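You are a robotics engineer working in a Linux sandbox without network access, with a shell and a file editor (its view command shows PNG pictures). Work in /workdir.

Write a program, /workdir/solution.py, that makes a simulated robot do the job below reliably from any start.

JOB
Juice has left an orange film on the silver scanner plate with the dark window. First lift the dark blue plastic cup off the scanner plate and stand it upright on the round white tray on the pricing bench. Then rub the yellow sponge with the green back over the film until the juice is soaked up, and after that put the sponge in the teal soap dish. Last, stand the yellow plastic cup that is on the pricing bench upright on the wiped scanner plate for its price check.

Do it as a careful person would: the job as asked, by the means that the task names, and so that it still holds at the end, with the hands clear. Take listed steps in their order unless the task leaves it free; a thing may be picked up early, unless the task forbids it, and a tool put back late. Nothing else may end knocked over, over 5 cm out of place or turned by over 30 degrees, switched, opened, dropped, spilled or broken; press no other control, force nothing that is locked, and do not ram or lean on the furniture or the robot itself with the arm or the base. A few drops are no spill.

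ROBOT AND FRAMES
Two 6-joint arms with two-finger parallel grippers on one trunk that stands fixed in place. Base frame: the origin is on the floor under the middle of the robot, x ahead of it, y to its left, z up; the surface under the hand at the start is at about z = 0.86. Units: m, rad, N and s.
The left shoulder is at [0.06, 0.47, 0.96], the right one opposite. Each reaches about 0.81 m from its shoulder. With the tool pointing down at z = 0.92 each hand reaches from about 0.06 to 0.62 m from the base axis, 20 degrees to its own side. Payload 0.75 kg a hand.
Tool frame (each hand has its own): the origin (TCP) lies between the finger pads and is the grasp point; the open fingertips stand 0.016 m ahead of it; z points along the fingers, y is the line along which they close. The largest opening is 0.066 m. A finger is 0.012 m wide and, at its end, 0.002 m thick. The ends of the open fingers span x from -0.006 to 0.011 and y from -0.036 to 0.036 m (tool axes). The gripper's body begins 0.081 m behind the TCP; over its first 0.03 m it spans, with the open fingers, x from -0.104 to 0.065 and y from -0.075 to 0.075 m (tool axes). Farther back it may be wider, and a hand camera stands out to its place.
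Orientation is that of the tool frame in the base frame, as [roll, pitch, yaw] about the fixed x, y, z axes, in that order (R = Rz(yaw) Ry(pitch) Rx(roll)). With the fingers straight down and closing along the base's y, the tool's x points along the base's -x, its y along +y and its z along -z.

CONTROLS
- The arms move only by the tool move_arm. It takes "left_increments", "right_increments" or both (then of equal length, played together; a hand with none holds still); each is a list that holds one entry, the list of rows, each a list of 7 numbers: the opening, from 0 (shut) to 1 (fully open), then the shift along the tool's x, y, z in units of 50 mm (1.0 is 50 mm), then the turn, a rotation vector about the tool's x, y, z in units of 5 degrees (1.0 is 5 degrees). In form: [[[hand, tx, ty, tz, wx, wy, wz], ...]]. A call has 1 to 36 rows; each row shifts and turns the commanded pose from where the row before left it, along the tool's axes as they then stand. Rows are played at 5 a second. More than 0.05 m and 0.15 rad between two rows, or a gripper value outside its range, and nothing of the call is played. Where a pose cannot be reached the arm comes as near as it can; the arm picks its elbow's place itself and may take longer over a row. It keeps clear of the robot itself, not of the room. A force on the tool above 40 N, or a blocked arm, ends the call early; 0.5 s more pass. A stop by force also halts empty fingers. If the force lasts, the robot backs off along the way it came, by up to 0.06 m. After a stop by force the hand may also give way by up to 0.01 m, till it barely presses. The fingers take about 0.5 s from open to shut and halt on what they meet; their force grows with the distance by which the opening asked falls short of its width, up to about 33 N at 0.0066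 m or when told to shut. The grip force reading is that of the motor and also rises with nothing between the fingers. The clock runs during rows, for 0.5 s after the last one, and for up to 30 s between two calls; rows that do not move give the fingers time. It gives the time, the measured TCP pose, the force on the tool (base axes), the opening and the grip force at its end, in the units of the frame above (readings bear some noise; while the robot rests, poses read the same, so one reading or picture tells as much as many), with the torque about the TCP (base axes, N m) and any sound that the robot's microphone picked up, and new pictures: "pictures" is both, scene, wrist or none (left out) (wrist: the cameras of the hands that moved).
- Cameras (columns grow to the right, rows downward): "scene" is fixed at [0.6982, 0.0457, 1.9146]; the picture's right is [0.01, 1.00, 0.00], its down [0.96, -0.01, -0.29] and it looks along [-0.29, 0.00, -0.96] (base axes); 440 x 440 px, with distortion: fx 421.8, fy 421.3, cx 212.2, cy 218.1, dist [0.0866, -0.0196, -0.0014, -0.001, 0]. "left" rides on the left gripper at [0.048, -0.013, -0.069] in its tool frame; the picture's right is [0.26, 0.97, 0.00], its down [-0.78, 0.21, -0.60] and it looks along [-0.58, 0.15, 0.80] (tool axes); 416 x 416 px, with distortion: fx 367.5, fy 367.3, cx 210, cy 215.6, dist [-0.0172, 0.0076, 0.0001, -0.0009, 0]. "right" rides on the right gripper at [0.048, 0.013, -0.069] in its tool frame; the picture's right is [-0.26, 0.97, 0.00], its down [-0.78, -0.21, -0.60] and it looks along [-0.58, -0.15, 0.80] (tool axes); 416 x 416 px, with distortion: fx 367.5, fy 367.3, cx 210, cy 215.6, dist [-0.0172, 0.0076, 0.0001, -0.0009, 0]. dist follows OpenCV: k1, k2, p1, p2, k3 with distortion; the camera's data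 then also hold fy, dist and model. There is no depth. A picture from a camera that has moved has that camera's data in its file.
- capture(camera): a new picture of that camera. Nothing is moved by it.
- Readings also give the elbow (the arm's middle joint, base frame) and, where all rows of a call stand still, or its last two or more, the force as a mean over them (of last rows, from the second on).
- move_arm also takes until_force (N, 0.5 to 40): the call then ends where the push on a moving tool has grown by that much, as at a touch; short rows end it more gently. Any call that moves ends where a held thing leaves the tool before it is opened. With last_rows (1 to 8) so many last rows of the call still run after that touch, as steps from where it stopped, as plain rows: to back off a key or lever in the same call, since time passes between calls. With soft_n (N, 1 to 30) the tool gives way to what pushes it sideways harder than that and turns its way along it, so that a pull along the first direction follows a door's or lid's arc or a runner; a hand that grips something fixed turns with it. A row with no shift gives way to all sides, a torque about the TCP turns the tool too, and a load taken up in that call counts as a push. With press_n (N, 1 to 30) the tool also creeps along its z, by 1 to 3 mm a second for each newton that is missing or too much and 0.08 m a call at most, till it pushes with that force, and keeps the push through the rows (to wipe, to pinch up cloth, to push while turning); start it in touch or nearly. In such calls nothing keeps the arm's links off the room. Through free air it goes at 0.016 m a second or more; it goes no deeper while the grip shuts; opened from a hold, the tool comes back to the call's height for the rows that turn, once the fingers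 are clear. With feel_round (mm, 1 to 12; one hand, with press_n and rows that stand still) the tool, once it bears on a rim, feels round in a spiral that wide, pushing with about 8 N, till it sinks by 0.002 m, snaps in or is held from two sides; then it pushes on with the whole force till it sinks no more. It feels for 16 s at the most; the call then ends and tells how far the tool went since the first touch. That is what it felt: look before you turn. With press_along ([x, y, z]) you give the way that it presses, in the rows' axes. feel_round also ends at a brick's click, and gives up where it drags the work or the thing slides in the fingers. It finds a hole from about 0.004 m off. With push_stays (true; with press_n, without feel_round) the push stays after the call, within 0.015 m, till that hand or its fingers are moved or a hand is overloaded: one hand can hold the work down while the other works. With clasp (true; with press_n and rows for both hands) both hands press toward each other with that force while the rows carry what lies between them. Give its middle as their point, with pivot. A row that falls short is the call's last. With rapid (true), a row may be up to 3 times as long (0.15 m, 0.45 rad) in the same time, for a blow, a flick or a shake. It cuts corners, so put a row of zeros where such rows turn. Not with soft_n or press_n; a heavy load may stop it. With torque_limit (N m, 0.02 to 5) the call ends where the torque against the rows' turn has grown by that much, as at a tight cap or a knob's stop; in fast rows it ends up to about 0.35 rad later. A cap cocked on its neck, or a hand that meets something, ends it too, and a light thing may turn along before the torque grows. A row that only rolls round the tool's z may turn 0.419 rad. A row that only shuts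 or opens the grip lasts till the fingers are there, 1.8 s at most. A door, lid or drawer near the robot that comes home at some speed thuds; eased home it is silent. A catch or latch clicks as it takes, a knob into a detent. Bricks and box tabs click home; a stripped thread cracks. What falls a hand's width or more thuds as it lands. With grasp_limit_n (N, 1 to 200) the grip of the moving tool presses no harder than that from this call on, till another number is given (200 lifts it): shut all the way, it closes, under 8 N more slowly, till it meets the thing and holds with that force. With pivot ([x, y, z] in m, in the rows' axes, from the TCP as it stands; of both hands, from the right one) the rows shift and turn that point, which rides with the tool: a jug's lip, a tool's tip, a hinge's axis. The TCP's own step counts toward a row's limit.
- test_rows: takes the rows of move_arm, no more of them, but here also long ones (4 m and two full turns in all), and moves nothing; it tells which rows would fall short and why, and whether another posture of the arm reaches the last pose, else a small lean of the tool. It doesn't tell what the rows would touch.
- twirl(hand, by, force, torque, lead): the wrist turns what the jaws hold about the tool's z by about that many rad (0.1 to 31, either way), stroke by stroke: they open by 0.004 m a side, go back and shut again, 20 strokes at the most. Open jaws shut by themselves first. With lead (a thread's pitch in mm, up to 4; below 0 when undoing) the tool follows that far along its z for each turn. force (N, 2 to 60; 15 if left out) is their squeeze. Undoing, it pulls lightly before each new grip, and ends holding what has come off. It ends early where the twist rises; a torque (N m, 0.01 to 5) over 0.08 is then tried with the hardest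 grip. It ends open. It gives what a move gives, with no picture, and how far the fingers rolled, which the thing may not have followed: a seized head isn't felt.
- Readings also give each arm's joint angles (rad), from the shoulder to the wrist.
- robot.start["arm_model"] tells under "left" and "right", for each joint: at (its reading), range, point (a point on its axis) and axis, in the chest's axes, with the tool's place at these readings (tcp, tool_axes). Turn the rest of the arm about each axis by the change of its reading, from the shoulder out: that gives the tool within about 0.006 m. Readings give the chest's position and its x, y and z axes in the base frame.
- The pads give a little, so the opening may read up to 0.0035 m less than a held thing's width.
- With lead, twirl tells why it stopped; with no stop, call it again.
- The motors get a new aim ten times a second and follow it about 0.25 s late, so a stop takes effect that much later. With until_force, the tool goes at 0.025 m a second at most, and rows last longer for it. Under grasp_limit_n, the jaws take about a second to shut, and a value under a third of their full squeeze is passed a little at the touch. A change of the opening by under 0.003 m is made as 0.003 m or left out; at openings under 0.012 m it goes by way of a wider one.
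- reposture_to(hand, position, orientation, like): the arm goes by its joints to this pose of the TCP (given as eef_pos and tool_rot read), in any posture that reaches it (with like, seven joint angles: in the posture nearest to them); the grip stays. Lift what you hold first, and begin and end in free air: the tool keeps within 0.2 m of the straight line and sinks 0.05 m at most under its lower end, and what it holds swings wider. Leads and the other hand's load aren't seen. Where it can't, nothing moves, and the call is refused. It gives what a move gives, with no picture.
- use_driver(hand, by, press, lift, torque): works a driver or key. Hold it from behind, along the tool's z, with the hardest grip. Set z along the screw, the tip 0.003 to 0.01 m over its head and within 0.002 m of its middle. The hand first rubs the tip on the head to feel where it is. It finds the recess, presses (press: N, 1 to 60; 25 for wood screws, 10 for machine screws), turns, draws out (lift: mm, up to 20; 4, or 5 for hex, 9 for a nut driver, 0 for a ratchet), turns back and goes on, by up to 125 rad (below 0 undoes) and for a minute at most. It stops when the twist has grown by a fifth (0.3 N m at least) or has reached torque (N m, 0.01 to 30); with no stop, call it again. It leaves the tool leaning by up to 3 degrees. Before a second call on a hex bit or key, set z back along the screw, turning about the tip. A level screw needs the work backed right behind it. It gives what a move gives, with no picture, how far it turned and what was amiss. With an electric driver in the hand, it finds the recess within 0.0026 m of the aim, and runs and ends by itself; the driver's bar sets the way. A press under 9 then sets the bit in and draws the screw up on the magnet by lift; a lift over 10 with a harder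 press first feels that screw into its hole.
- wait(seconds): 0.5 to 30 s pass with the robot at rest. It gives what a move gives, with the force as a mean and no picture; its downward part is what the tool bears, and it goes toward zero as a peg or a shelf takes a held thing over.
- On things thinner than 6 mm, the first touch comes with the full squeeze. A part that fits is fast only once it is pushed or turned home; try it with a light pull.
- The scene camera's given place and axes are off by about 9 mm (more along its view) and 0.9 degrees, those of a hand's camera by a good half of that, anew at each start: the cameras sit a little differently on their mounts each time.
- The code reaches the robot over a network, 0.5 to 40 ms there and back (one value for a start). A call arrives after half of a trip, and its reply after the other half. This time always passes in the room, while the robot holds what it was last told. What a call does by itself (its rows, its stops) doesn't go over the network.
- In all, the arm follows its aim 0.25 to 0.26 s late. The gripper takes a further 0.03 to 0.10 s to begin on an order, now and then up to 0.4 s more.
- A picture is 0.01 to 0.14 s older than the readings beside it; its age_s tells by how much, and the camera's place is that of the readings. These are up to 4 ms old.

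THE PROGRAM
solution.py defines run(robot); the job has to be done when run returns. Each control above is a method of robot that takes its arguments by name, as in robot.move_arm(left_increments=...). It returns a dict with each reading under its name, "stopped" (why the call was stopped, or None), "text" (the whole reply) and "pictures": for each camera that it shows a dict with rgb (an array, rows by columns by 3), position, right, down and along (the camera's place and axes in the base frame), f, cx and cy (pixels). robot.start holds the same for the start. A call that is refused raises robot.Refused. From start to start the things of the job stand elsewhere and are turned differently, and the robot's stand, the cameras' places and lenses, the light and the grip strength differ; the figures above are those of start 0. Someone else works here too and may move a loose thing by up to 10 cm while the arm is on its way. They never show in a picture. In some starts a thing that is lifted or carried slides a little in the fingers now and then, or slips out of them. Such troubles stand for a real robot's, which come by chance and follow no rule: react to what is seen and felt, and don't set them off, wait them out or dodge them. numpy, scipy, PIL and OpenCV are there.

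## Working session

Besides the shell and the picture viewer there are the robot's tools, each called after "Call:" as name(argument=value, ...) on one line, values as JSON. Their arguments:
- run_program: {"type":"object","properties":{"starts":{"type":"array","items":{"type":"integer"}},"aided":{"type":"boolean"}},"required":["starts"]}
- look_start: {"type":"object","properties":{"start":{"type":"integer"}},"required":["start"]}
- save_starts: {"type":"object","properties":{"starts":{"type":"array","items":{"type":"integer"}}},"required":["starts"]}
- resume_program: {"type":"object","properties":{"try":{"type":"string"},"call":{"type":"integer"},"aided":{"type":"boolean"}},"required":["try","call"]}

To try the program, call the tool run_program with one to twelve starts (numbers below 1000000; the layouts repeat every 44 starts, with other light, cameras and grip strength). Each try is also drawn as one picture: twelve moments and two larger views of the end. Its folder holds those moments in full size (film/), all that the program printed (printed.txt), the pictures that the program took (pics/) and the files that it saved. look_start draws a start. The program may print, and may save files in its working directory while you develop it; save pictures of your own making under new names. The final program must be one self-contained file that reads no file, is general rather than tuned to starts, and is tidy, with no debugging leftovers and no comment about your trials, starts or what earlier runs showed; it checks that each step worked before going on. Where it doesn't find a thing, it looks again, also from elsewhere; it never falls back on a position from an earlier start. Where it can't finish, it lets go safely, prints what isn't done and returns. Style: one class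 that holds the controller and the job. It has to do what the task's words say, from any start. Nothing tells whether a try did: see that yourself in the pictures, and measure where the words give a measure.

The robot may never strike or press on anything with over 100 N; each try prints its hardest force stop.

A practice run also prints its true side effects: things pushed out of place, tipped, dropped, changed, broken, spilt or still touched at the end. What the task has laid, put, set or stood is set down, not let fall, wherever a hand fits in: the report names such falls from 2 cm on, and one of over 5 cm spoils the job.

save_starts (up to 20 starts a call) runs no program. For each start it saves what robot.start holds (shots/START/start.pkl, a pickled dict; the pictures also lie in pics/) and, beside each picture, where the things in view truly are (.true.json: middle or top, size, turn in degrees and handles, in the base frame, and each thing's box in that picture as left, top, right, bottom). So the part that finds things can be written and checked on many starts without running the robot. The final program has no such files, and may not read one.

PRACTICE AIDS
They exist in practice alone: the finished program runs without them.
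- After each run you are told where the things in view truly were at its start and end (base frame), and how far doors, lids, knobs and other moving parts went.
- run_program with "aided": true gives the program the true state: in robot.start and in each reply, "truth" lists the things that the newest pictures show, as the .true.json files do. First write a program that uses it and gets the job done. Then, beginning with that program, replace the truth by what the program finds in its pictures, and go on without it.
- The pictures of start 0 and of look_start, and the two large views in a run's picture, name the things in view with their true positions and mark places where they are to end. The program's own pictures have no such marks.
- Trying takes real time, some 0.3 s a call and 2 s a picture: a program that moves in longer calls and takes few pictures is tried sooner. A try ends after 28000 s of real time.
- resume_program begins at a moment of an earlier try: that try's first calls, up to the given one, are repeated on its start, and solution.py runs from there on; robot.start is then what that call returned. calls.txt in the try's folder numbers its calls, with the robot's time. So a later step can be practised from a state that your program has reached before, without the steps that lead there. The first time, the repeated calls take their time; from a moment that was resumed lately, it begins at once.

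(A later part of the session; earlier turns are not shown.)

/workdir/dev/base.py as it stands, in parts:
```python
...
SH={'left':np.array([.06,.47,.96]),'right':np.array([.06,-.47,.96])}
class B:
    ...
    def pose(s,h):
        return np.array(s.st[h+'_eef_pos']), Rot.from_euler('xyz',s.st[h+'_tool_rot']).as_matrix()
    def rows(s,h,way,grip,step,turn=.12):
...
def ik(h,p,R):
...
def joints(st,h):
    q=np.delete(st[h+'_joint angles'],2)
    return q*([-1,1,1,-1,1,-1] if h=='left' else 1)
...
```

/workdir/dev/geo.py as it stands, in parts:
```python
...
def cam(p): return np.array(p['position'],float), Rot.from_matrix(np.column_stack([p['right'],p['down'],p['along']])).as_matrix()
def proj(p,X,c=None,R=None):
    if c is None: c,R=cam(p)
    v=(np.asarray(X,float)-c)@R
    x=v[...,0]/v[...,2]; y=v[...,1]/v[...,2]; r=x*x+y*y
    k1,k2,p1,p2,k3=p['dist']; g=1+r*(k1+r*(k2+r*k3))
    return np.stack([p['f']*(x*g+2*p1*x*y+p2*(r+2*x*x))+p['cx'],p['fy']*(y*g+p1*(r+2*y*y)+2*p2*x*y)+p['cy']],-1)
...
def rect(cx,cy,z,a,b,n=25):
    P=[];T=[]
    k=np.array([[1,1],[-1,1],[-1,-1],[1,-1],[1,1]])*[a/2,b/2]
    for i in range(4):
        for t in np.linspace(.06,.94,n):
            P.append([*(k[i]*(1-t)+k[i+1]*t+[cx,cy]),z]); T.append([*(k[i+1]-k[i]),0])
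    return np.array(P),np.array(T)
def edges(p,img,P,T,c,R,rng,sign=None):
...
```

Call:
run_program(starts=[0,1,3,8,10,11,14,23], aided=true)

```text
start 0: the program crashed; ended at 10 s after 7 calls; force stops 0; side effects: none; picture: runs/004_start0/film.png
truly, at the start (base frame, m): plastic cup middle [0.564, 0.103, 0.912], turned -119.0 degrees; round tray middle [0.331, -0.19, 0.876], turned -7.0 degrees; sponge middle [0.283, 0.178, 0.876]; soap dish middle [0.316, 0.335, 0.872], turned -158.0 degrees; plastic cup middle [0.583, 0.353, 0.91], turned 96.0 degrees; scanner plate top [0.66, 0.15, 0.862], turned -90.0 degrees
truly, at the end (base frame, m): plastic cup middle [0.564, 0.103, 0.912], turned -119.0 degrees; round tray middle [0.331, -0.19, 0.876], turned -7.0 degrees; sponge middle [0.283, 0.178, 0.876]; soap dish middle [0.316, 0.335, 0.872], turned -158.0 degrees; plastic cup middle [0.583, 0.353, 0.91], turned 96.0 degrees; scanner plate top [0.66, 0.15, 0.862], turned -90.0 degrees
[ 0.00030785 -0.00024772  0.0001052 ]
 l t=1.1 p [0.3089 0.284  1.0961] err [ 4.6 -2.9 -3.9] rot [-0.7  1.   0. ] F [12.6, -10.6, 8.9] w 0.066 0.0 
park l t=3.9 p [0.2718 0.5509 1.0765] err [ 1.8  0.9 -3.5] rot [1.  0.8 0.3] F [12.4, 3.4, 9.0] w 0.066 0.1 
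g0.7 l t=5.2 p [0.2716 0.5508 1.0762] err [ 1.6  0.8 -3.8] rot [1.  0.8 0.3] F [9.7, 4.9, 6.4] w 0.046 0.1 
g0.4 l t=6.5 p [0.2714 0.5507 1.076 ] err [ 1.4  0.7 -4. ] rot [1.  0.9 0.3] F [9.1, 5.2, 6.1] w 0.026 0.0 
g0.15 l t=7.8 p [0.2715 0.5508 1.0759] err [ 1.5  0.8 -4.1] rot [1.  0.8 0.2] F [9.6, 1.8, 5.1] w 0.0099 0.0 
g1 l t=9.8 p [0.2715 0.5503 1.0759] err [ 1.5  0.3 -4.1] rot [1.  0.8 0.3] F [4.9, 3.5, 0.6] w 0.066 0.0 
[-8.93669049e-05  3.79747039e-04 -3.37039795e-04]
 r t=10.5 p [ 0.2879 -0.0225  1.0963] err [-1.5 -3.1 -3.7] rot [-0.5 -0.1  0. ] F [-7.3, -12.3, -6.7] w 0.066 0.0 
Traceback (most recent call last):
  File "solution.py", line 82, in run
    jmove(b,h,np.array([.27,.55*s,1.08]),toolR(D(15*s),0),tag='park',pictures='both',still=1)
    ~~~~~^^^^^^^^^^^^^^^^^^^^^^^^^^^^^^^^^^^^^^^^^^^^^^^^^^^^^^^^^^^^^^^^^^^^^^^^^^^^^^^^^^^^
  File "solution.py", line 72, in jmove
    n=max(1,int(np.ceil(max(abs(q1-q0).max()/.11,np.linalg.norm(p-b.cmd[h][0])/.035))))
                                ~~^~~
TypeError: unsupported operand type(s) for -: 'float' and 'NoneType'

start 1: the program ran to its end; ended at 103 s after 48 calls; force stops 0; side effects: none; picture: runs/004_start1/film.png
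truly, at the start (base frame, m): plastic cup middle [0.555, -0.016, 0.912], turned -91.0 degrees; round tray middle [0.325, -0.292, 0.876], turned 17.0 degrees; sponge middle [0.321, 0.027, 0.876]; soap dish middle [0.41, 0.239, 0.872], turned -98.0 degrees; plastic cup middle [0.547, 0.273, 0.91], turned 56.0 degrees; scanner plate top [0.66, 0.05, 0.862], turned -90.0 degrees
truly, at the end (base frame, m): plastic cup middle [0.555, -0.016, 0.912], turned -91.0 degrees; round tray middle [0.325, -0.292, 0.876], turned 17.0 degrees; sponge middle [0.321, 0.027, 0.876]; soap dish middle [0.416, 0.338, 0.872], turned -99.0 degrees; plastic cup middle [0.547, 0.273, 0.91], turned 56.0 degrees; scanner plate top [0.66, 0.05, 0.862], turned -90.0 degrees; promotion sticker middle [0.537, -0.515, 0.861], turned -94.0 degrees; backing card middle [0.54, -0.48, 0.86], turned -94.0 degrees; promotion sticker middle [0.542, -0.445, 0.861], turned -94.0 degrees
truly, parts that move: price checker switch turns from -12 (shut) to 12 (open) degrees: 12 at the start, 12 to 12 on the way, 12 at the end; clear key slides from 0 (shut) to 3 (open) mm: -0 at the start, -0 to -0 on the way, -0 at the end; print key slides from 0 (shut) to 3 (open) mm: -0 at the start, -0 to -0 on the way, -0 at the end; barcode scanner trigger turns from 0 (shut) to 12 (open) degrees: -0 at the start, -0 to -0 on the way, -0 at the end; printer lid turns from 0 (shut) to 95 (open) degrees: -0 at the start, -0 to -0 on the way, -0 at the end
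 0.1  0.1 -0.2] F [-19.3, 15.6, -5.8] w 0.0655 0.0 
 l t=56.2 p [0.4887 0.067  1.0228] err [  5.2  -1.2 -17.2] rot [ 0.1  1.7 -0.4] F [17.9, -15.5, 3.3] w 0.0655 0.1 
 l t=58.6 p [0.4506 0.323  1.033 ] err [ 1.8 -0.5 -7. ] rot [ 0.8  1.2 -0.5] F [12.2, -4.2, 2.0] w 0.0655 0.1 
cup l t=59.9 p [0.4473 0.3261 1.0144] err [-1.5  2.6  4.4] rot [ 0.2 -0.4 -0.8] F [0.0, 0.9, 7.5] w 0.0655 0.0 
cup l t=61.6 p [0.5068 0.319  0.999 ] err [-5.1 -0.6 -1. ] rot [ 0.6  0.2 -0.7] F [-13.4, 2.0, -2.3] w 0.0655 0.0 
 l t=62.7 p [0.4522 0.3231 1.0326] err [ 3.4 -0.4 -7.4] rot [ 0.4  0.8 -0.9] F [13.6, -3.6, -0.1] w 0.0655 0.1 
 l t=68.1 p [0.3526 0.0693 1.0443] err [1.3 2.5 4.3] rot [-0.4 -0.1 -0.6] F [-14.8, 16.1, -9.1] w 0.0655 0.0 
sponge l t=69.8 p [0.3529 0.0672 0.9824] err [1.6 0.4 6.4] rot [-0.5 -0.1 -0.1] F [3.6, -3.7, 5.9] w 0.0655 0.1 
sponge l t=71.3 p [0.3295 0.0336 0.9435] err [ 2.4 -1.4  7.5] rot [-0.7 -0.1  0.3] F [3.1, -2.3, 5.9] w 0.0655 0.0 
 l t=72.6 p [0.3527 0.0653 1.022 ] err [  1.4  -1.5 -18. ] rot [ 2.   0.3 -0.5] F [-0.3, -0.4, -7.3] w 0.0655 0.0 
 l t=74.5 p [0.422  0.2855 1.0332] err [ 5.  -3.  -6.8] rot [ 1.5 -0.3 -0.2] F [16.2, -5.4, 4.3] w 0.0655 0.1 
soap dish l t=76.3 p [0.4179 0.2879 0.9762] err [ 0.9 -0.6  4.2] rot [-0.4 -0.7  0.2] F [2.6, -0.6, 5.7] w 0.0655 0.1 
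soap dish l t=77.8 p [0.4131 0.248  0.938 ] err [ 1.7 -0.9  6. ] rot [-0.4 -0.7  0.5] F [2.9, 0.9, 4.9] w 0.0655 0.1 
 l t=79.1 p [0.416  0.2858 1.027 ] err [ -1.   -2.7 -13. ] rot [ 1.8 -0.6 -0.3] F [-0.1, -0.6, -7.1] w 0.0655 0.0 
park2 l t=84.9 p [0.2741 0.5505 1.0758] err [ 4.1  0.5 -4.2] rot [1.5 0.6 0.6] F [11.9, 3.6, 5.1] w 0.0655 0.1 
plate r t=90.6 p [ 0.5661 -0.2738  1.0413] err [ 0.9 -2.8 -1.2] rot [-0.3 -0.4  0.5] F [-31.5, -6.2, -11.6] w 0.0655 0.1 
plate r t=92.1 p [ 0.5371 -0.1886  1.027 ] err [  3.1   0.9 -17.3] rot [-1.7  0.9  0.9] F [31.6, 12.1, 9.4] w 0.0655 0.1 
plate r t=94.2 p [ 0.4527 -0.1074  1.0454] err [  2.8   1.5 -13.3] rot [-0.5  1.5  0.3] F [20.7, 16.5, 8.3] w 0.0655 0.1 
plate r t=95.8 p [ 0.4553 -0.1406  1.0424] err [  2.3   2.9 -13.5] rot [-1.   1.4  0.3] F [18.4, 14.1, 6.9] w 0.0655 0.0 
plate r t=97.5 p [ 0.4646 -0.1587  1.0973] err [-0.9 -1.2  1. ] rot [-0.4 -0.1 -0.1] F [-22.5, -12.2, -13.8] w 0.0655 0.1 
plate r t=99.8 p [ 0.3757 -0.0655  1.0853] err [  2.8   1.5 -11.4] rot [ 0.4  1.5 -0.1] F [15.3, 20.2, 11.3] w 0.0655 0.1 
park2 r t=103.4 p [ 0.2724 -0.5506  1.0759] err [ 2.4 -0.6 -4.1] rot [-1.3  0.6 -0.2] F [11.8, -3.2, 5.8] w 0.0655 0.1

start 3: the program ran to its end; ended at 104 s after 48 calls; force stops 0; side effects: cup was dragged, not carried; picture: runs/004_start3/film.png
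truly, at the start (base frame, m): plastic cup middle [0.571, 0.148, 0.912], turned 116.0 degrees; round tray middle [0.311, -0.167, 0.876], turned 89.0 degrees; sponge middle [0.287, 0.113, 0.876]; soap dish middle [0.409, 0.353, 0.872], turned 54.0 degrees; plastic cup middle [0.579, 0.462, 0.91], turned 96.0 degrees; scanner plate top [0.66, 0.2, 0.862], turned -90.0 degrees; promotion sticker middle [0.538, -0.365, 0.861], turned -94.0 degrees; backing card middle [0.54, -0.33, 0.86], turned -94.0 degrees; promotion sticker middle [0.542, -0.295, 0.861], turned -94.0 degrees; tea towel middle [0.593, -0.65, 0.863], its own corners [[0.473, -0.813, 0.861], [0.478, -0.811, 0.863], [0.477, -0.804, 0.864], [0.478, -0.8, 0.866]], 27% lying open; delivery docket middle [0.7, -0.33, 0.86], turned -86.0 degrees
truly, at the end (base frame, m): plastic cup middle [0.623, 0.175, 0.912], turned 114.0 degrees; round tray middle [0.311, -0.167, 0.876], turned 89.0 degrees; sponge middle [0.287, 0.113, 0.876]; soap dish middle [0.409, 0.353, 0.872], turned 54.0 degrees; plastic cup middle [0.579, 0.462, 0.91], turned 96.0 degrees; scanner plate top [0.66, 0.2, 0.862], turned -90.0 degrees; promotion sticker middle [0.538, -0.365, 0.861], turned -94.0 degrees; tea towel middle [0.593, -0.65, 0.863], its own corners [[0.473, -0.813, 0.861], [0.478, -0.811, 0.863], [0.477, -0.804, 0.864], [0.478, -0.8, 0.866]], 27% lying open; backing card middle [0.54, -0.33, 0.86], turned -94.0 degrees; promotion sticker middle [0.542, -0.295, 0.861], turned -94.0 degrees
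truly, parts that move: price checker switch turns from -12 (shut) to 12 (open) degrees: 12 at the start, 12 to 12 on the way, 12 at the end; clear key slides from 0 (shut) to 3 (open) mm: -0 at the start, -0 to -0 on the way, -0 at the end; print key slides from 0 (shut) to 3 (open) mm: -0 at the start, -0 to -0 on the way, -0 at the end; barcode scanner trigger turns from 0 (shut) to 12 (open) degrees: -0 at the start, -0 to -0 on the way, -0 at the end; printer lid turns from 0 (shut) to 95 (open) degrees: -0 at the start, -0 to -0 on the way, -0 at the end
 1.0015] err [-3.5  0.2 -0.5] rot [0.1 0.2 0.1] F [-15.8, 6.5, -3.9] w 0.066 0.0 
 l t=62.1 p [0.4874 0.2135 1.0288] err [  4.1  -1.6 -11.2] rot [ 0.   1.1 -0.1] F [15.1, -7.6, 0.2] w 0.066 0.0 
 l t=64.2 p [0.4727 0.4718 1.0332] err [ 3.5 -1.9 -6.8] rot [0.4 1.  0.1] F [16.0, 0.0, 1.2] w 0.066 0.1 
cup l t=65.5 p [0.4681 0.473  1.0123] err [-1.1 -0.7  2.3] rot [ 0.4 -0.  -0.3] F [5.5, 0.5, 6.1] w 0.066 0.0 
cup l t=67.3 p [0.5243 0.4909 0.9989] err [-5.2 -1.9 -1.1] rot [ 0.4  0.4 -0.2] F [-14.3, -2.5, -1.3] w 0.066 0.2 
 l t=68.4 p [0.4719 0.4751 1.0333] err [ 2.7  1.4 -6.7] rot [ 0.4  0.7 -0.3] F [15.2, 1.0, 1.0] w 0.066 0.0 
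 l t=71.5 p [0.2365 0.1098 1.0397] err [-0.8  2.4 -0.3] rot [ 0.  -0.3 -0.1] F [-6.1, 16.0, -8.5] w 0.066 0.0 
sponge l t=73.2 p [0.237  0.1071 0.9817] err [-0.3 -0.3  5.7] rot [ 0.4 -0.6 -0.1] F [0.5, -2.9, 6.9] w 0.066 0.0 
sponge l t=74.8 p [0.2762 0.1106 0.942 ] err [-0.9 -1.3  6. ] rot [ 0.3 -0.6 -0.4] F [1.0, -1.7, 7.5] w 0.066 0.1 
 l t=76.1 p [0.2387 0.107  1.0255] err [  1.4  -0.4 -14.5] rot [-2.1 -0.1  0.2] F [1.0, 0.8, -9.9] w 0.066 0.1 
 l t=78.2 p [0.3798 0.3083 1.0341] err [ 0.2 -4.2 -5.9] rot [-1.3  0.3  0.9] F [13.9, -11.5, 5.2] w 0.066 0.1 
soap dish l t=80.0 p [0.3799 0.3107 0.978 ] err [ 0.3 -1.8  6. ] rot [ 0.7  0.1 -0.2] F [1.5, -1.5, 7.4] w 0.066 0.1 
soap dish l t=81.5 p [0.4037 0.3417 0.9387] err [ 0.6 -3.2  6.7] rot [ 0.6  0.1 -0.6] F [2.1, -2.2, 7.6] w 0.066 0.0 
 l t=82.8 p [0.3807 0.3132 1.028 ] err [  1.1   0.7 -12. ] rot [-1.6 -0.1  0.3] F [1.5, 0.4, -8.9] w 0.066 0.1 
park2 l t=86.7 p [0.2728 0.5509 1.078 ] err [ 2.8  0.9 -2. ] rot [ 0.5  0.3 -0.1] F [10.2, 2.9, 3.9] w 0.066 0.2 
plate r t=90.6 p [ 0.5254 -0.1169  1.0514] err [-1.6 -1.7 -1.3] rot [0.2 1.  0.4] F [-21.6, -13.7, -8.5] w 0.066 0.0 
plate r t=93.1 p [ 0.403  -0.0159  1.0185] err [  2.1   1.2 -20.4] rot [ 0.6  2.4 -0.5] F [14.7, 18.0, 3.8] w 0.066 0.0 
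plate r t=94.7 p [0.3512 0.0362 1.0297] err [-0.8 -0.9 -3.2] rot [ 0.6  0.4 -0.5] F [-9.5, -23.1, -9.1] w 0.066 0.1 
plate r t=96.4 p [ 0.3993 -0.0163  1.0243] err [ -0.    2.8 -20.1] rot [ 1.1  2.2 -0. ] F [14.1, 20.7, 5.3] w 0.066 0.1 
plate r t=98.9 p [ 0.5033 -0.1343  1.0527] err [-1.4  0.1 -0.6] rot [ 0.6  0.7 -0. ] F [-19.3, -9.5, -9.1] w 0.066 0.1 
plate r t=100.7 p [ 0.4525 -0.0691  1.0171] err [  2.4   0.9 -19.3] rot [-0.3  2.2  0. ] F [18.6, 15.8, 4.8] w 0.066 0.2 
park2 r t=104.2 p [ 0.2742 -0.5499  1.0781] err [ 4.2  0.1 -1.9] rot [-0.3  0.  -0.6] F [10.2, -2.3, 4.8] w 0.066 0.1

start 8: the program crashed; ended at 10 s after 7 calls; force stops 0; side effects: none; picture: runs/004_start8/film.png
truly, at the start (base frame, m): plastic cup middle [0.566, 0.101, 0.912], turned -61.0 degrees; round tray middle [0.326, -0.251, 0.876], turned -106.0 degrees; sponge middle [0.249, 0.064, 0.876]; soap dish middle [0.332, 0.287, 0.872], turned 63.0 degrees; plastic cup middle [0.558, 0.318, 0.91], turned -134.0 degrees; scanner plate top [0.66, 0.15, 0.862], turned -90.0 degrees
truly, at the end (base frame, m): plastic cup middle [0.566, 0.101, 0.912], turned -61.0 degrees; round tray middle [0.326, -0.251, 0.876], turned -106.0 degrees; sponge middle [0.249, 0.064, 0.876]; soap dish middle [0.332, 0.287, 0.872], turned 63.0 degrees; plastic cup middle [0.558, 0.318, 0.91], turned -134.0 degrees; scanner plate top [0.66, 0.15, 0.862], turned -90.0 degrees
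[ 0.00020934 -0.00033078 -0.00028052]
 l t=0.7 p [0.3432 0.2391 1.0993] err [-1.8  1.3 -0.7] rot [0.1 0.  0. ] F [-9.3, 7.2, -9.1] w 0.066 0.1 
park l t=3.4 p [0.2695 0.5514 1.0761] err [-0.5  1.4 -3.9] rot [0.9 0.5 0.2] F [7.3, 2.8, 4.3] w 0.066 0.1 
g0.7 l t=4.8 p [0.2695 0.5513 1.076 ] err [-0.5  1.3 -4. ] rot [1.  0.5 0.2] F [6.4, 0.9, 3.3] w 0.046 0.1 
g0.4 l t=6.1 p [0.2694 0.5512 1.0759] err [-0.6  1.2 -4.1] rot [1.1 0.5 0.1] F [6.6, 1.4, 4.3] w 0.026 0.1 
g0.15 l t=7.2 p [0.2694 0.551  1.0759] err [-0.6  1.  -4.1] rot [1.1 0.5 0.1] F [7.6, 1.5, 2.9] w 0.0099 0.0 
g1 l t=9.1 p [0.2693 0.5511 1.0759] err [-0.7  1.1 -4.1] rot [1.1 0.5 0.1] F [-1.3, 1.0, -1.3] w 0.066 0.0 
[ 0.00032121  0.00026237 -0.00067158]
 r t=9.9 p [ 0.288  -0.0218  1.0987] err [-1.3 -1.3 -1.3] rot [-0.9 -0.6 -0.1] F [-5.7, -10.5, -4.3] w 0.066 0.1 
Traceback (most recent call last):
  File "solution.py", line 82, in run
    jmove(b,h,np.array([.27,.55*s,1.08]),toolR(D(15*s),0),tag='park',pictures='both',still=1)
    ~~~~~^^^^^^^^^^^^^^^^^^^^^^^^^^^^^^^^^^^^^^^^^^^^^^^^^^^^^^^^^^^^^^^^^^^^^^^^^^^^^^^^^^^^
  File "solution.py", line 72, in jmove
    n=max(1,int(np.ceil(max(abs(q1-q0).max()/.11,np.linalg.norm(p-b.cmd[h][0])/.035))))
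                                ~~^~~
TypeError: unsupported operand type(s) for -: 'float' and 'NoneType'

start 10: the program crashed; ended at 9 s after 7 calls; force stops 0; side effects: none; picture: runs/004_start10/film.png
truly, at the start (base frame, m): plastic cup middle [0.623, 0.084, 0.912], turned 13.0 degrees; round tray middle [0.417, -0.162, 0.876], turned 4.0 degrees; sponge middle [0.401, 0.131, 0.876]; soap dish middle [0.382, 0.288, 0.872], turned 131.0 degrees; plastic cup middle [0.652, 0.372, 0.91], turned 61.0 degrees; scanner plate top [0.71, 0.15, 0.862], turned -90.0 degrees
truly, at the end (base frame, m): plastic cup middle [0.623, 0.084, 0.912], turned 13.0 degrees; round tray middle [0.417, -0.162, 0.876], turned 4.0 degrees; sponge middle [0.401, 0.131, 0.876]; soap dish middle [0.382, 0.288, 0.872], turned 131.0 degrees; plastic cup middle [0.652, 0.372, 0.91], turned 61.0 degrees; scanner plate top [0.71, 0.15, 0.862], turned -90.0 degrees
[ 4.81877251e-04 -8.90372075e-05  6.39168373e-04]
 l t=0.7 p [0.4301 0.3771 1.1002] err [-1.8  0.1  0.2] rot [-0.  -0.3 -0. ] F [-13.1, 3.3, -9.1] w 0.066 0.0 
park l t=2.9 p [0.2709 0.5506 1.0776] err [ 0.9  0.6 -2.4] rot [0.7 0.3 0.2] F [11.4, 3.2, 7.0] w 0.066 0.0 
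g0.7 l t=4.2 p [0.2706 0.5509 1.0775] err [ 0.6  0.9 -2.5] rot [0.6 0.3 0.2] F [5.7, 2.9, 0.6] w 0.046 0.1 
g0.4 l t=5.5 p [0.2705 0.5509 1.0775] err [ 0.5  0.9 -2.5] rot [0.6 0.3 0.1] F [9.2, 1.7, 4.7] w 0.026 0.0 
g0.15 l t=6.8 p [0.2704 0.551  1.0777] err [ 0.4  1.  -2.3] rot [0.7 0.3 0. ] F [9.4, 2.5, 4.4] w 0.01 0.1 
g1 l t=8.3 p [0.2702 0.5512 1.0776] err [ 0.2  1.2 -2.4] rot [0.7 0.3 0. ] F [9.4, 2.3, 4.1] w 0.0657 0.1 
[ 0.00030437  0.00015093 -0.00041204]
 r t=9.1 p [ 0.2877 -0.029   1.104 ] err [-0.8 -1.6  4. ] rot [-0.6 -0.3 -0.1] F [-9.0, -16.9, -10.4] w 0.066 0.1 
Traceback (most recent call last):
  File "solution.py", line 82, in run
    jmove(b,h,np.array([.27,.55*s,1.08]),toolR(D(15*s),0),tag='park',pictures='both',still=1)
    ~~~~~^^^^^^^^^^^^^^^^^^^^^^^^^^^^^^^^^^^^^^^^^^^^^^^^^^^^^^^^^^^^^^^^^^^^^^^^^^^^^^^^^^^^
  File "solution.py", line 72, in jmove
    n=max(1,int(np.ceil(max(abs(q1-q0).max()/.11,np.linalg.norm(p-b.cmd[h][0])/.035))))
                                ~~^~~
TypeError: unsupported operand type(s) for -: 'float' and 'NoneType'

start 11: the program crashed; ended at 10 s after 7 calls; force stops 0; side effects: none; picture: runs/004_start11/film.png
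truly, at the start (base frame, m): plastic cup middle [0.566, 0.094, 0.912], turned -149.0 degrees; round tray middle [0.335, -0.173, 0.876], turned -76.0 degrees; sponge middle [0.275, 0.092, 0.876]; soap dish middle [0.402, 0.419, 0.872], turned -78.0 degrees; plastic cup middle [0.602, 0.294, 0.91], turned -6.0 degrees; scanner plate top [0.66, 0.15, 0.862], turned -90.0 degrees
truly, at the end (base frame, m): plastic cup middle [0.566, 0.094, 0.912], turned -149.0 degrees; round tray middle [0.335, -0.173, 0.876], turned -76.0 degrees; sponge middle [0.275, 0.092, 0.876]; soap dish middle [0.402, 0.419, 0.872], turned -78.0 degrees; plastic cup middle [0.602, 0.294, 0.91], turned -6.0 degrees; scanner plate top [0.66, 0.15, 0.862], turned -90.0 degrees
[ 5.65267027e-04 -1.84796156e-04  2.49364865e-05]
 l t=0.7 p [0.2802 0.2172 1.0984] err [ 1.  -1.3 -1.6] rot [-0.7  0.6  0. ] F [9.9, -11.1, 8.2] w 0.0661 0.0 
park l t=3.8 p [0.2711 0.552  1.0747] err [ 1.1  2.  -5.3] rot [ 0.9  0.7 -0.1] F [10.7, 1.9, 6.1] w 0.0661 0.1 
g0.7 l t=5.2 p [0.2709 0.5522 1.0747] err [ 0.9  2.2 -5.3] rot [ 0.9  0.7 -0.2] F [8.6, 2.4, 1.8] w 0.0458 0.0 
g0.4 l t=6.5 p [0.2707 0.5522 1.0746] err [ 0.7  2.2 -5.4] rot [ 0.8  0.7 -0.2] F [8.0, 2.0, 1.3] w 0.0259 0.1 
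g0.15 l t=7.8 p [0.2705 0.5522 1.0747] err [ 0.5  2.2 -5.3] rot [ 0.8  0.7 -0.2] F [7.4, 2.0, 1.1] w 0.0101 0.0 
g1 l t=9.3 p [0.2703 0.5522 1.0746] err [ 0.3  2.2 -5.4] rot [ 0.8  0.8 -0.2] F [7.6, 2.6, 2.2] w 0.0661 0.1 
[-7.62797180e-05 -1.48329790e-05 -7.94810075e-04]
 r t=10.0 p [ 0.2886 -0.0248  1.0969] err [-0.7 -0.6 -3.1] rot [-0.1  0.1 -0. ] F [-6.1, -13.0, -7.7] w 0.0661 0.1 
Traceback (most recent call last):
  File "solution.py", line 82, in run
    jmove(b,h,np.array([.27,.55*s,1.08]),toolR(D(15*s),0),tag='park',pictures='both',still=1)
    ~~~~~^^^^^^^^^^^^^^^^^^^^^^^^^^^^^^^^^^^^^^^^^^^^^^^^^^^^^^^^^^^^^^^^^^^^^^^^^^^^^^^^^^^^
  File "solution.py", line 72, in jmove
    n=max(1,int(np.ceil(max(abs(q1-q0).max()/.11,np.linalg.norm(p-b.cmd[h][0])/.035))))
                                ~~^~~
TypeError: unsupported operand type(s) for -: 'float' and 'NoneType'

start 14: the program ran to its end; ended at 111 s after 48 calls; force stops 0; side effects: none; picture: runs/004_start14/film.png
truly, at the start (base frame, m): plastic cup middle [0.56, -0.01, 0.912], turned -90.0 degrees; round tray middle [0.437, -0.228, 0.876], turned 13.0 degrees; sponge middle [0.272, 0.12, 0.876]; soap dish middle [0.394, 0.353, 0.872], turned -124.0 degrees; plastic cup middle [0.532, 0.289, 0.91], turned 169.0 degrees; scanner plate top [0.66, 0.05, 0.862], turned -90.0 degrees; promotion sticker middle [0.537, -0.515, 0.861], turned -94.0 degrees; backing card middle [0.54, -0.48, 0.86], turned -94.0 degrees; tea towel middle [0.593, -0.8, 0.863], its own corners [[0.473, -0.963, 0.861], [0.478, -0.961, 0.863], [0.477, -0.955, 0.864], [0.477, -0.95, 0.866]], 27% lying open; promotion sticker middle [0.542, -0.445, 0.861], turned -94.0 degrees; delivery docket middle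 [0.7, -0.48, 0.86], turned -86.0 degrees
truly, at the end (base frame, m): plastic cup middle [0.56, -0.01, 0.912], turned -90.0 degrees; round tray middle [0.437, -0.228, 0.876], turned 13.0 degrees; sponge middle [0.272, 0.12, 0.876]; soap dish middle [0.394, 0.353, 0.872], turned -124.0 degrees; plastic cup middle [0.532, 0.289, 0.91], turned 169.0 degrees; scanner plate top [0.66, 0.05, 0.862], turned -90.0 degrees; promotion sticker middle [0.537, -0.515, 0.861], turned -94.0 degrees; backing card middle [0.54, -0.48, 0.86], turned -94.0 degrees; promotion sticker middle [0.542, -0.445, 0.861], turned -94.0 degrees
truly, parts that move: price checker switch turns from -12 (shut) to 12 (open) degrees: 12 at the start, 12 to 12 on the way, 12 at the end; clear key slides from 0 (shut) to 3 (open) mm: -0 at the start, -0 to -0 on the way, -0 at the end; print key slides from 0 (shut) to 3 (open) mm: -0 at the start, -0 to -0 on the way, -0 at the end; barcode scanner trigger turns from 0 (shut) to 12 (open) degrees: -0 at the start, -0 to -0 on the way, -0 at the end
0.4  0.4 -0. ] F [-24.7, 19.3, -8.8] w 0.0661 0.1 
 l t=61.3 p [0.4936 0.0737 1.0238] err [  6.    0.3 -16.2] rot [ 0.2  1.7 -0.1] F [19.3, -16.7, 5.8] w 0.0661 0.0 
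 l t=63.6 p [0.4339 0.3373 1.0336] err [ 1.  -0.4 -6.4] rot [ 0.6  0.9 -0.1] F [12.0, -4.7, 3.1] w 0.0661 0.1 
cup l t=65.0 p [0.4309 0.3399 1.0141] err [-2.   2.2  4.1] rot [ 0.4 -0.4 -0.3] F [4.7, -1.0, 5.8] w 0.0661 0.1 
cup l t=66.7 p [0.4911 0.3357 0.9985] err [-5.   0.8 -1.5] rot [ 0.4  0.3 -0.3] F [-13.2, 2.5, -2.7] w 0.0661 0.1 
 l t=67.9 p [0.4352 0.3393 1.0356] err [ 2.3  1.6 -4.4] rot [ 0.4  0.5 -0.5] F [13.1, -3.0, 1.9] w 0.0661 0.0 
 l t=72.0 p [0.2798 0.1719 1.0402] err [-0.6  2.6  0.2] rot [-0.6 -0.2 -0.4] F [-8.8, 9.2, -7.1] w 0.0661 0.1 
sponge l t=73.8 p [0.2801 0.1704 0.9807] err [-0.3  1.1  4.7] rot [-0.7 -0.5  0.2] F [1.5, -1.4, 6.3] w 0.0661 0.1 
sponge l t=75.3 p [0.2729 0.1336 0.939 ] err [-0.8  3.7  3. ] rot [-0.   0.1  0.2] F [-7.6, 10.5, -0.8] w 0.0661 0.0 
 l t=76.7 p [0.2783 0.1684 1.0293] err [ -2.1  -0.9 -10.7] rot [ 1.1  0.7 -0. ] F [-0.7, -0.2, -8.4] w 0.0661 0.1 
 l t=82.2 p [0.3632 0.3122 1.0399] err [-2.8  0.7 -0.1] rot [0.2 0.7 0.5] F [-9.6, 7.4, -6.9] w 0.0661 0.0 
soap dish l t=84.0 p [0.3654 0.3113 0.9768] err [-0.6 -0.2  4.8] rot [ 0.6  0.6 -0.1] F [2.3, -2.1, 6.1] w 0.0661 0.1 
soap dish l t=85.5 p [0.3887 0.3414 0.9348] err [ 0.3 -3.3  2.8] rot [ 0.8  0.6 -0.3] F [1.8, -2.7, 6.0] w 0.0661 0.1 
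 l t=86.9 p [0.3647 0.3133 1.0301] err [-1.3  1.8 -9.9] rot [-1.1  0.   0.1] F [0.0, 0.6, -8.4] w 0.0661 0.0 
park2 l t=90.8 p [0.2717 0.5522 1.0765] err [ 1.7  2.2 -3.5] rot [1.  0.4 0.1] F [10.4, 2.5, 5.2] w 0.0661 0.1 
plate r t=94.6 p [ 0.4547 -0.1214  1.0893] err [-2.3  2.8 -9.1] rot [0.5 0.9 0.1] F [-17.2, -18.1, -12.5] w 0.0661 0.1 
plate r t=97.7 p [ 3.9730e-01 -8.0000e-04  1.0355e+00] err [ 1.8 -1.6 -2.9] rot [ 1.2 -0.4 -0.5] F [2.7, 3.1, 6.4] w 0.0661 0.1 
plate r t=100.7 p [ 0.4637 -0.1234  1.0447] err [  3.4   5.1 -21.3] rot [0.6 2.4 0.1] F [14.0, 11.8, 2.3] w 0.0661 0.0 
plate r t=102.4 p [ 0.3912 -0.1192  1.0905] err [  5.2   3.  -19.4] rot [ 1.5  1.8 -0.4] F [14.8, 13.4, 7.6] w 0.0661 0.1 
plate r t=104.4 p [ 0.4854 -0.1775  1.0905] err [-0.  -0.4 -3.1] rot [0.8 1.1 0.1] F [-21.8, -10.6, -12.5] w 0.0661 0.0 
plate r t=107.3 p [ 0.3921 -0.0286  1.0121] err [  2.2   1.7 -23. ] rot [ 2.   1.9 -0.7] F [13.5, 19.8, 5.2] w 0.0661 0.0 
park2 r t=111.3 p [ 0.2719 -0.5497  1.0786] err [ 1.9  0.3 -1.4] rot [ 0.4 -0.  -0. ] F [10.3, -2.6, 4.4] w 0.0661 0.0

start 23: the program ran to its end; ended at 89 s after 40 calls; force stops 0; side effects: cup was dragged, not carried; picture: runs/004_start23/film.png
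truly, at the start (base frame, m): plastic cup middle [0.56, -0.11, 0.912], turned -90.0 degrees; round tray middle [0.344, -0.429, 0.876], turned -97.0 degrees; sponge middle [0.402, -0.047, 0.876]; soap dish middle [0.324, 0.112, 0.872], turned -172.0 degrees; plastic cup middle [0.549, 0.236, 0.91], turned -59.0 degrees; scanner plate top [0.66, -0.05, 0.862], turned -90.0 degrees; promotion sticker middle [0.542, -0.545, 0.861], turned -94.0 degrees
truly, at the end (base frame, m): plastic cup middle [0.56, -0.11, 0.912], turned -90.0 degrees; round tray middle [0.344, -0.429, 0.876], turned -97.0 degrees; sponge middle [0.402, -0.047, 0.876]; soap dish middle [0.324, 0.112, 0.872], turned -172.0 degrees; plastic cup middle [0.596, 0.185, 0.91], turned -58.0 degrees; scanner plate top [0.66, -0.05, 0.862], turned -90.0 degrees; backing card middle [0.54, -0.58, 0.86], turned -94.0 degrees; promotion sticker middle [0.542, -0.545, 0.861], turned -94.0 degrees; promotion sticker middle [0.538, -0.615, 0.861], turned -94.0 degrees
truly, parts that move: barcode scanner trigger turns from 0 (shut) to 12 (open) degrees: -0 at the start, -0 to -0 on the way, -0 at the end; print key slides from 0 (shut) to 3 (open) mm: -0 at the start, -0 to -0 on the way, -0 at the end
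9.8] w 0.0661 0.0 
plate l t=40.1 p [0.3744 0.195  1.0244] err [ 0.7 -0.5 -6.4] rot [ 0.4  0.9 -0.4] F [12.3, -11.0, 4.8] w 0.0661 0.0 
plate l t=43.7 p [0.3578 0.0194 1.096 ] err [1.3 1.6 1.9] rot [ 0.4  0.1 -0. ] F [-14.3, 27.5, -17.0] w 0.0661 0.1 
plate l t=46.8 p [0.5305 0.1836 1.0691] err [-1.   0.8  0.9] rot [ 0.4 -0.2 -0.4] F [-29.2, 13.2, -15.7] w 0.0661 0.0 
plate l t=50.0 p [0.4059 0.0188 1.057 ] err [ 0.3  0.2 -1.7] rot [ 0.1  0.4 -0. ] F [9.1, -13.2, 9.1] w 0.0661 0.0 
plate l t=52.1 p [0.3735 0.0471 1.0358] err [  2.1  -1.8 -13.3] rot [-0.4  1.8  0.1] F [15.1, -23.7, 7.7] w 0.0661 0.1 
skip cup
 l t=54.3 p [0.4552 0.2899 1.0335] err [ 1.1 -2.6 -6.5] rot [ 0.6  1.2 -0.2] F [14.6, -6.9, 4.0] w 0.0661 0.0 
cup l t=55.6 p [0.4539 0.2918 1.0149] err [-0.2 -0.7  4.9] rot [ 0.5 -0.4 -0.4] F [2.3, -3.5, 7.9] w 0.0661 0.0 
cup l t=57.4 p [0.5132 0.2843 0.9989] err [-3.6 -0.3 -1.1] rot [ 0.5 -0.  -0.4] F [-14.7, 4.3, -4.6] w 0.0661 0.0 
 l t=58.5 p [0.4585 0.2918 1.0325] err [ 4.4 -0.7 -7.5] rot [ 0.4  0.5 -0.6] F [15.7, -4.6, 1.9] w 0.0661 0.0 
skip sponge
 l t=61.5 p [0.2749 0.1076 1.0422] err [0.4 2.6 2.2] rot [0.4 0.  0. ] F [-7.3, 15.1, -8.1] w 0.0661 0.0 
soap dish l t=63.2 p [0.2759 0.1044 0.979 ] err [ 1.4 -0.6  7. ] rot [ 0.8  0.  -0.2] F [3.2, -3.1, 7.1] w 0.0661 0.0 
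soap dish l t=64.7 p [0.3142 0.1091 0.9391] err [ 0.1 -1.5  7.1] rot [ 0.9 -0.1 -0.2] F [1.2, -3.9, 6.9] w 0.0661 0.0 
 l t=66.1 p [0.2755 0.1046 1.0265] err [  1.   -0.4 -13.5] rot [-1.5  0.6  0.2] F [-0.1, 1.4, -9.6] w 0.0661 0.2 
park2 l t=69.4 p [0.2753 0.552  1.0743] err [ 5.3  2.  -5.7] rot [0.9 0.5 0.3] F [12.4, 3.9, 4.8] w 0.0661 0.1 
plate r t=74.0 p [ 0.4756 -0.3291  1.0318] err [-1.7 -2.3  1.8] rot [-0.2 -0.2  0.2] F [-15.3, -3.1, -4.7] w 0.0661 0.0 
plate r t=76.9 p [ 0.489  -0.1463  1.0595] err [ 0.1 -1.5  2.8] rot [-0.2 -0.4  0.2] F [-22.4, -15.3, -12.2] w 0.0661 0.0 
plate r t=79.3 p [ 0.4243 -0.1942  1.0514] err [  3.2   2.  -10. ] rot [-0.5  1.6  0.2] F [13.8, 12.3, 4.8] w 0.0661 0.0 
plate r t=82.0 p [ 0.4505 -0.0641  1.0432] err [ 1.2 -1.7  2.6] rot [ 0.1 -0.4  0.1] F [-17.5, -19.6, -11.2] w 0.0661 0.1 
plate r t=83.6 p [ 0.3696 -0.0568  1.0473] err [  2.9   3.9 -13.9] rot [ 0.8  0.8 -0.6] F [12.7, 18.7, 4.3] w 0.0661 0.0 
plate r t=85.3 p [ 0.3494 -0.0573  1.032 ] err [  1.8   2.6 -12.5] rot [ 1.5  0.7 -0.3] F [10.4, 16.4, 4.2] w 0.0661 0.0 
park2 r t=89.1 p [ 0.2735 -0.5506  1.0773] err [ 3.5 -0.6 -2.7] rot [-0.7  0.2 -0.1] F [11.4, -3.5, 4.6] w 0.0661 0.0
```

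```bash
cd /workdir; cat > /tmp/a3.py <<'E'
import sys; sys.path.insert(0,'dev')
from geo import *
from base import *
import matplotlib; matplotlib.use('Agg'); import matplotlib.pyplot as plt
E=[];Dq=[];Q=[]
for s in (1,3,14,23):
    log=pickle.load(open(f'runs/004_start{s}/log.pkl','rb')); last={}
    for tag,st,cmd in log[1:]:
        h,(p,R)=cmd; q=ik(h,p,R)
        if q is None: continue
        if h in last and tag[:1]!='g': E.append(joints(st,h)-q); Dq.append(q-last[h]); Q.append(np.hypot(*(p-SH[h])[:2]))
        last[h]=q
E=np.array(E);Dq=np.array(Dq)
f,a=plt.subplots(2,3,figsize=(13,6))
for j in range(6): a.flat[j].scatter(np.clip(Dq[:,j],-.4,.4),E[:,j],c=Q,s=6); a.flat[j].grid()
plt.tight_layout(); plt.savefig('/tmp/m.png',dpi=90)
E
python3 /tmp/a3.py
cat > /tmp/a4.py <<'E'
import sys; sys.path.insert(0,'dev')
from geo import *
from base import *
out={}
for s in (1,3,14,23):
  log=pickle.load(open(f'runs/004_start{s}/log.pkl','rb'))
  pl=[t for t in log[0][1]['truth'] if t['name']=='scanner plate'][0]['top']
  for tag,st,cmd in log:
    if tag!='plate': continue
    h=cmd[0]
    p=st['pictures'][h]; c0,R0=cam(p); rgb=p['rgb'].astype(float); img=rgb[...,2]
    w=np.median(rgb[:80].reshape(-1,3),0); wb=np.clip(rgb*140/w,0,255).astype(np.uint8)
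    hsv=cv2.cvtColor(cv2.GaussianBlur(wb,(0,0),1),cv2.COLOR_RGB2HSV)
    bad=((hsv[...,2]<62)&(hsv[...,1]<45))|(hsv[...,2]<35)|(hsv[...,1]>125)
    bad=cv2.dilate(cv2.erode(bad.astype(np.uint8),np.ones((5,5))),np.ones((15,15)))
    P1,T1=rect(*pl,.28,.2); P2,T2=rect(*pl,.15,.11)
    P=np.r_[P1,P2];T=np.r_[T1,T2]
    f=lambda x:(c0+x[:3],Rot.from_rotvec(x[3:6]).as_matrix()@R0)
    gm=np.hypot(*np.gradient(gaussian_filter(img,2)))*(bad==0); gm=np.minimum(gm,3)
    best=-1
    for g in np.arange(-.09,.1,.03):
     for a in np.arange(-.1,.1,.008):
      for b in np.arange(-.1,.1,.008):
        y=np.r_[0,0,0,R0@[a,b,g]]; u=proj(p,P,*f(y)); sc=map_coordinates(gm,[u[:,1],u[:,0]],order=0).sum()
        if sc>best: best=sc;x=y
    for rng in (8,6,5,3,3):
        q,n,ok=edges(p,img,P,T,*f(x),rng)
        ok&=map_coordinates(bad,[q[:,1],q[:,0]],order=0)==0
        r=least_squares(lambda x:((proj(p,P[ok],*f(x))-q[ok])*n[ok]).sum(1),x,loss='cauchy',f_scale=rng/6); x=r.x
    c,R=f(x); tp=np.array(st[h+'_eef_pos']); TR=Rot.from_euler('xyz',st[h+'_tool_rot']).as_matrix()
    out.setdefault((s,h),[]).append((joints(st,h),tp,TR,c0,R0,c,R,ok.sum(),np.mean(abs(r.fun)<.7),r.jac))
    if s in(3,): print(s,h[0],ok.sum(),'%.2f'%np.mean(abs(r.fun)<.7),'cam',np.round(x[:3]*1e3,1),'rot tool',np.round(np.degrees(TR.T@x[3:]),1),np.round(joints(st,h)[3:],2))
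pickle.dump(out,open('/tmp/cal.pkl','wb'))
E
python3 /tmp/a4.py
```

```text
3 l 101 0.80 cam [-4.1 -1.5  1. ] rot tool [-0.1  1.8  0.1] [ 0.42  1.39 -1.51]
3 l 166 0.77 cam [ 0.3  5.8 -6.7] rot tool [-0.8 -1.8 -0.1] [-0.17  1.29  1.3 ]
3 l 146 0.87 cam [-5.4  3.7  2.3] rot tool [ 0.7 -0.1  0.4] [-0.13  1.18 -0.08]
3 l 137 0.93 cam [-2.8  6.6  1.9] rot tool [ 0.4 -0.8  0.6] [-0.38  1.3   0.55]
3 l 139 0.94 cam [-1.9  6.7  2.9] rot tool [ 0.4 -0.8  0.6] [-0.38  1.4   0.59]
3 l 157 0.92 cam [ 3.8  6.9 -3.4] rot tool [-0.4 -1.5  0.7] [-0.51  1.43  1.32]
3 l 122 0.91 cam [-3.8  4.5  2.4] rot tool [ 0.8 -0.1  0.7] [-0.1   1.48 -0.03]
3 l 140 0.80 cam [-5.1  4.   7.8] rot tool [0.6 2.1 1.1] [ 0.1   1.77 -1.33]
3 l 104 0.89 cam [-4.8  4.4  2.5] rot tool [1.1 1.  0.7] [ 0.24  1.45 -0.73]
3 l 128 0.94 cam [2.2 7.8 0.7] rot tool [-0.6 -1.3  1.1] [-0.22  1.72  1.28]
3 l 132 0.92 cam [2.4 7.6 1.3] rot tool [-0.5 -1.2  0.5] [-0.13  1.34  1.29]
3 l 151 0.89 cam [3.5 8.6 0.5] rot tool [ 0.3 -1.1  0.3] [-0.38  1.12  0.93]
3 r 135 0.92 cam [ 0.6 -9.1  2.3] rot tool [-2.3 -1.7 -1. ] [ 0.26  1.52 -0.78]
3 r 145 0.94 cam [ 1.3 -8.4  3. ] rot tool [-2.3  0.1 -0.3] [-0.03  1.16  0.08]
3 r 140 0.92 cam [  3.7 -10.2   0.4] rot tool [-2.2  0.6 -0.8] [-0.34  1.35  0.39]
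3 r 140 0.93 cam [ 1.5 -8.4  3.6] rot tool [-2.3  0.2 -0.3] [0.   1.16 0.11]
3 r 134 0.94 cam [ 0.1 -8.8  3.4] rot tool [-2.3 -1.5 -0.9] [ 0.4   1.44 -0.68]
3 r 125 0.97 cam [ 0.1 -7.9  3.1] rot tool [-2.3 -0.8 -0.3] [ 0.18  1.15 -0.36]Traceback (most recent call last):
  File "/tmp/a3.py", line 4, in <module>
    import matplotlib; matplotlib.use('Agg'); import matplotlib.pyplot as plt
    ^^^^^^^^^^^^^^^^^
ModuleNotFoundError: No module named 'matplotlib'
```

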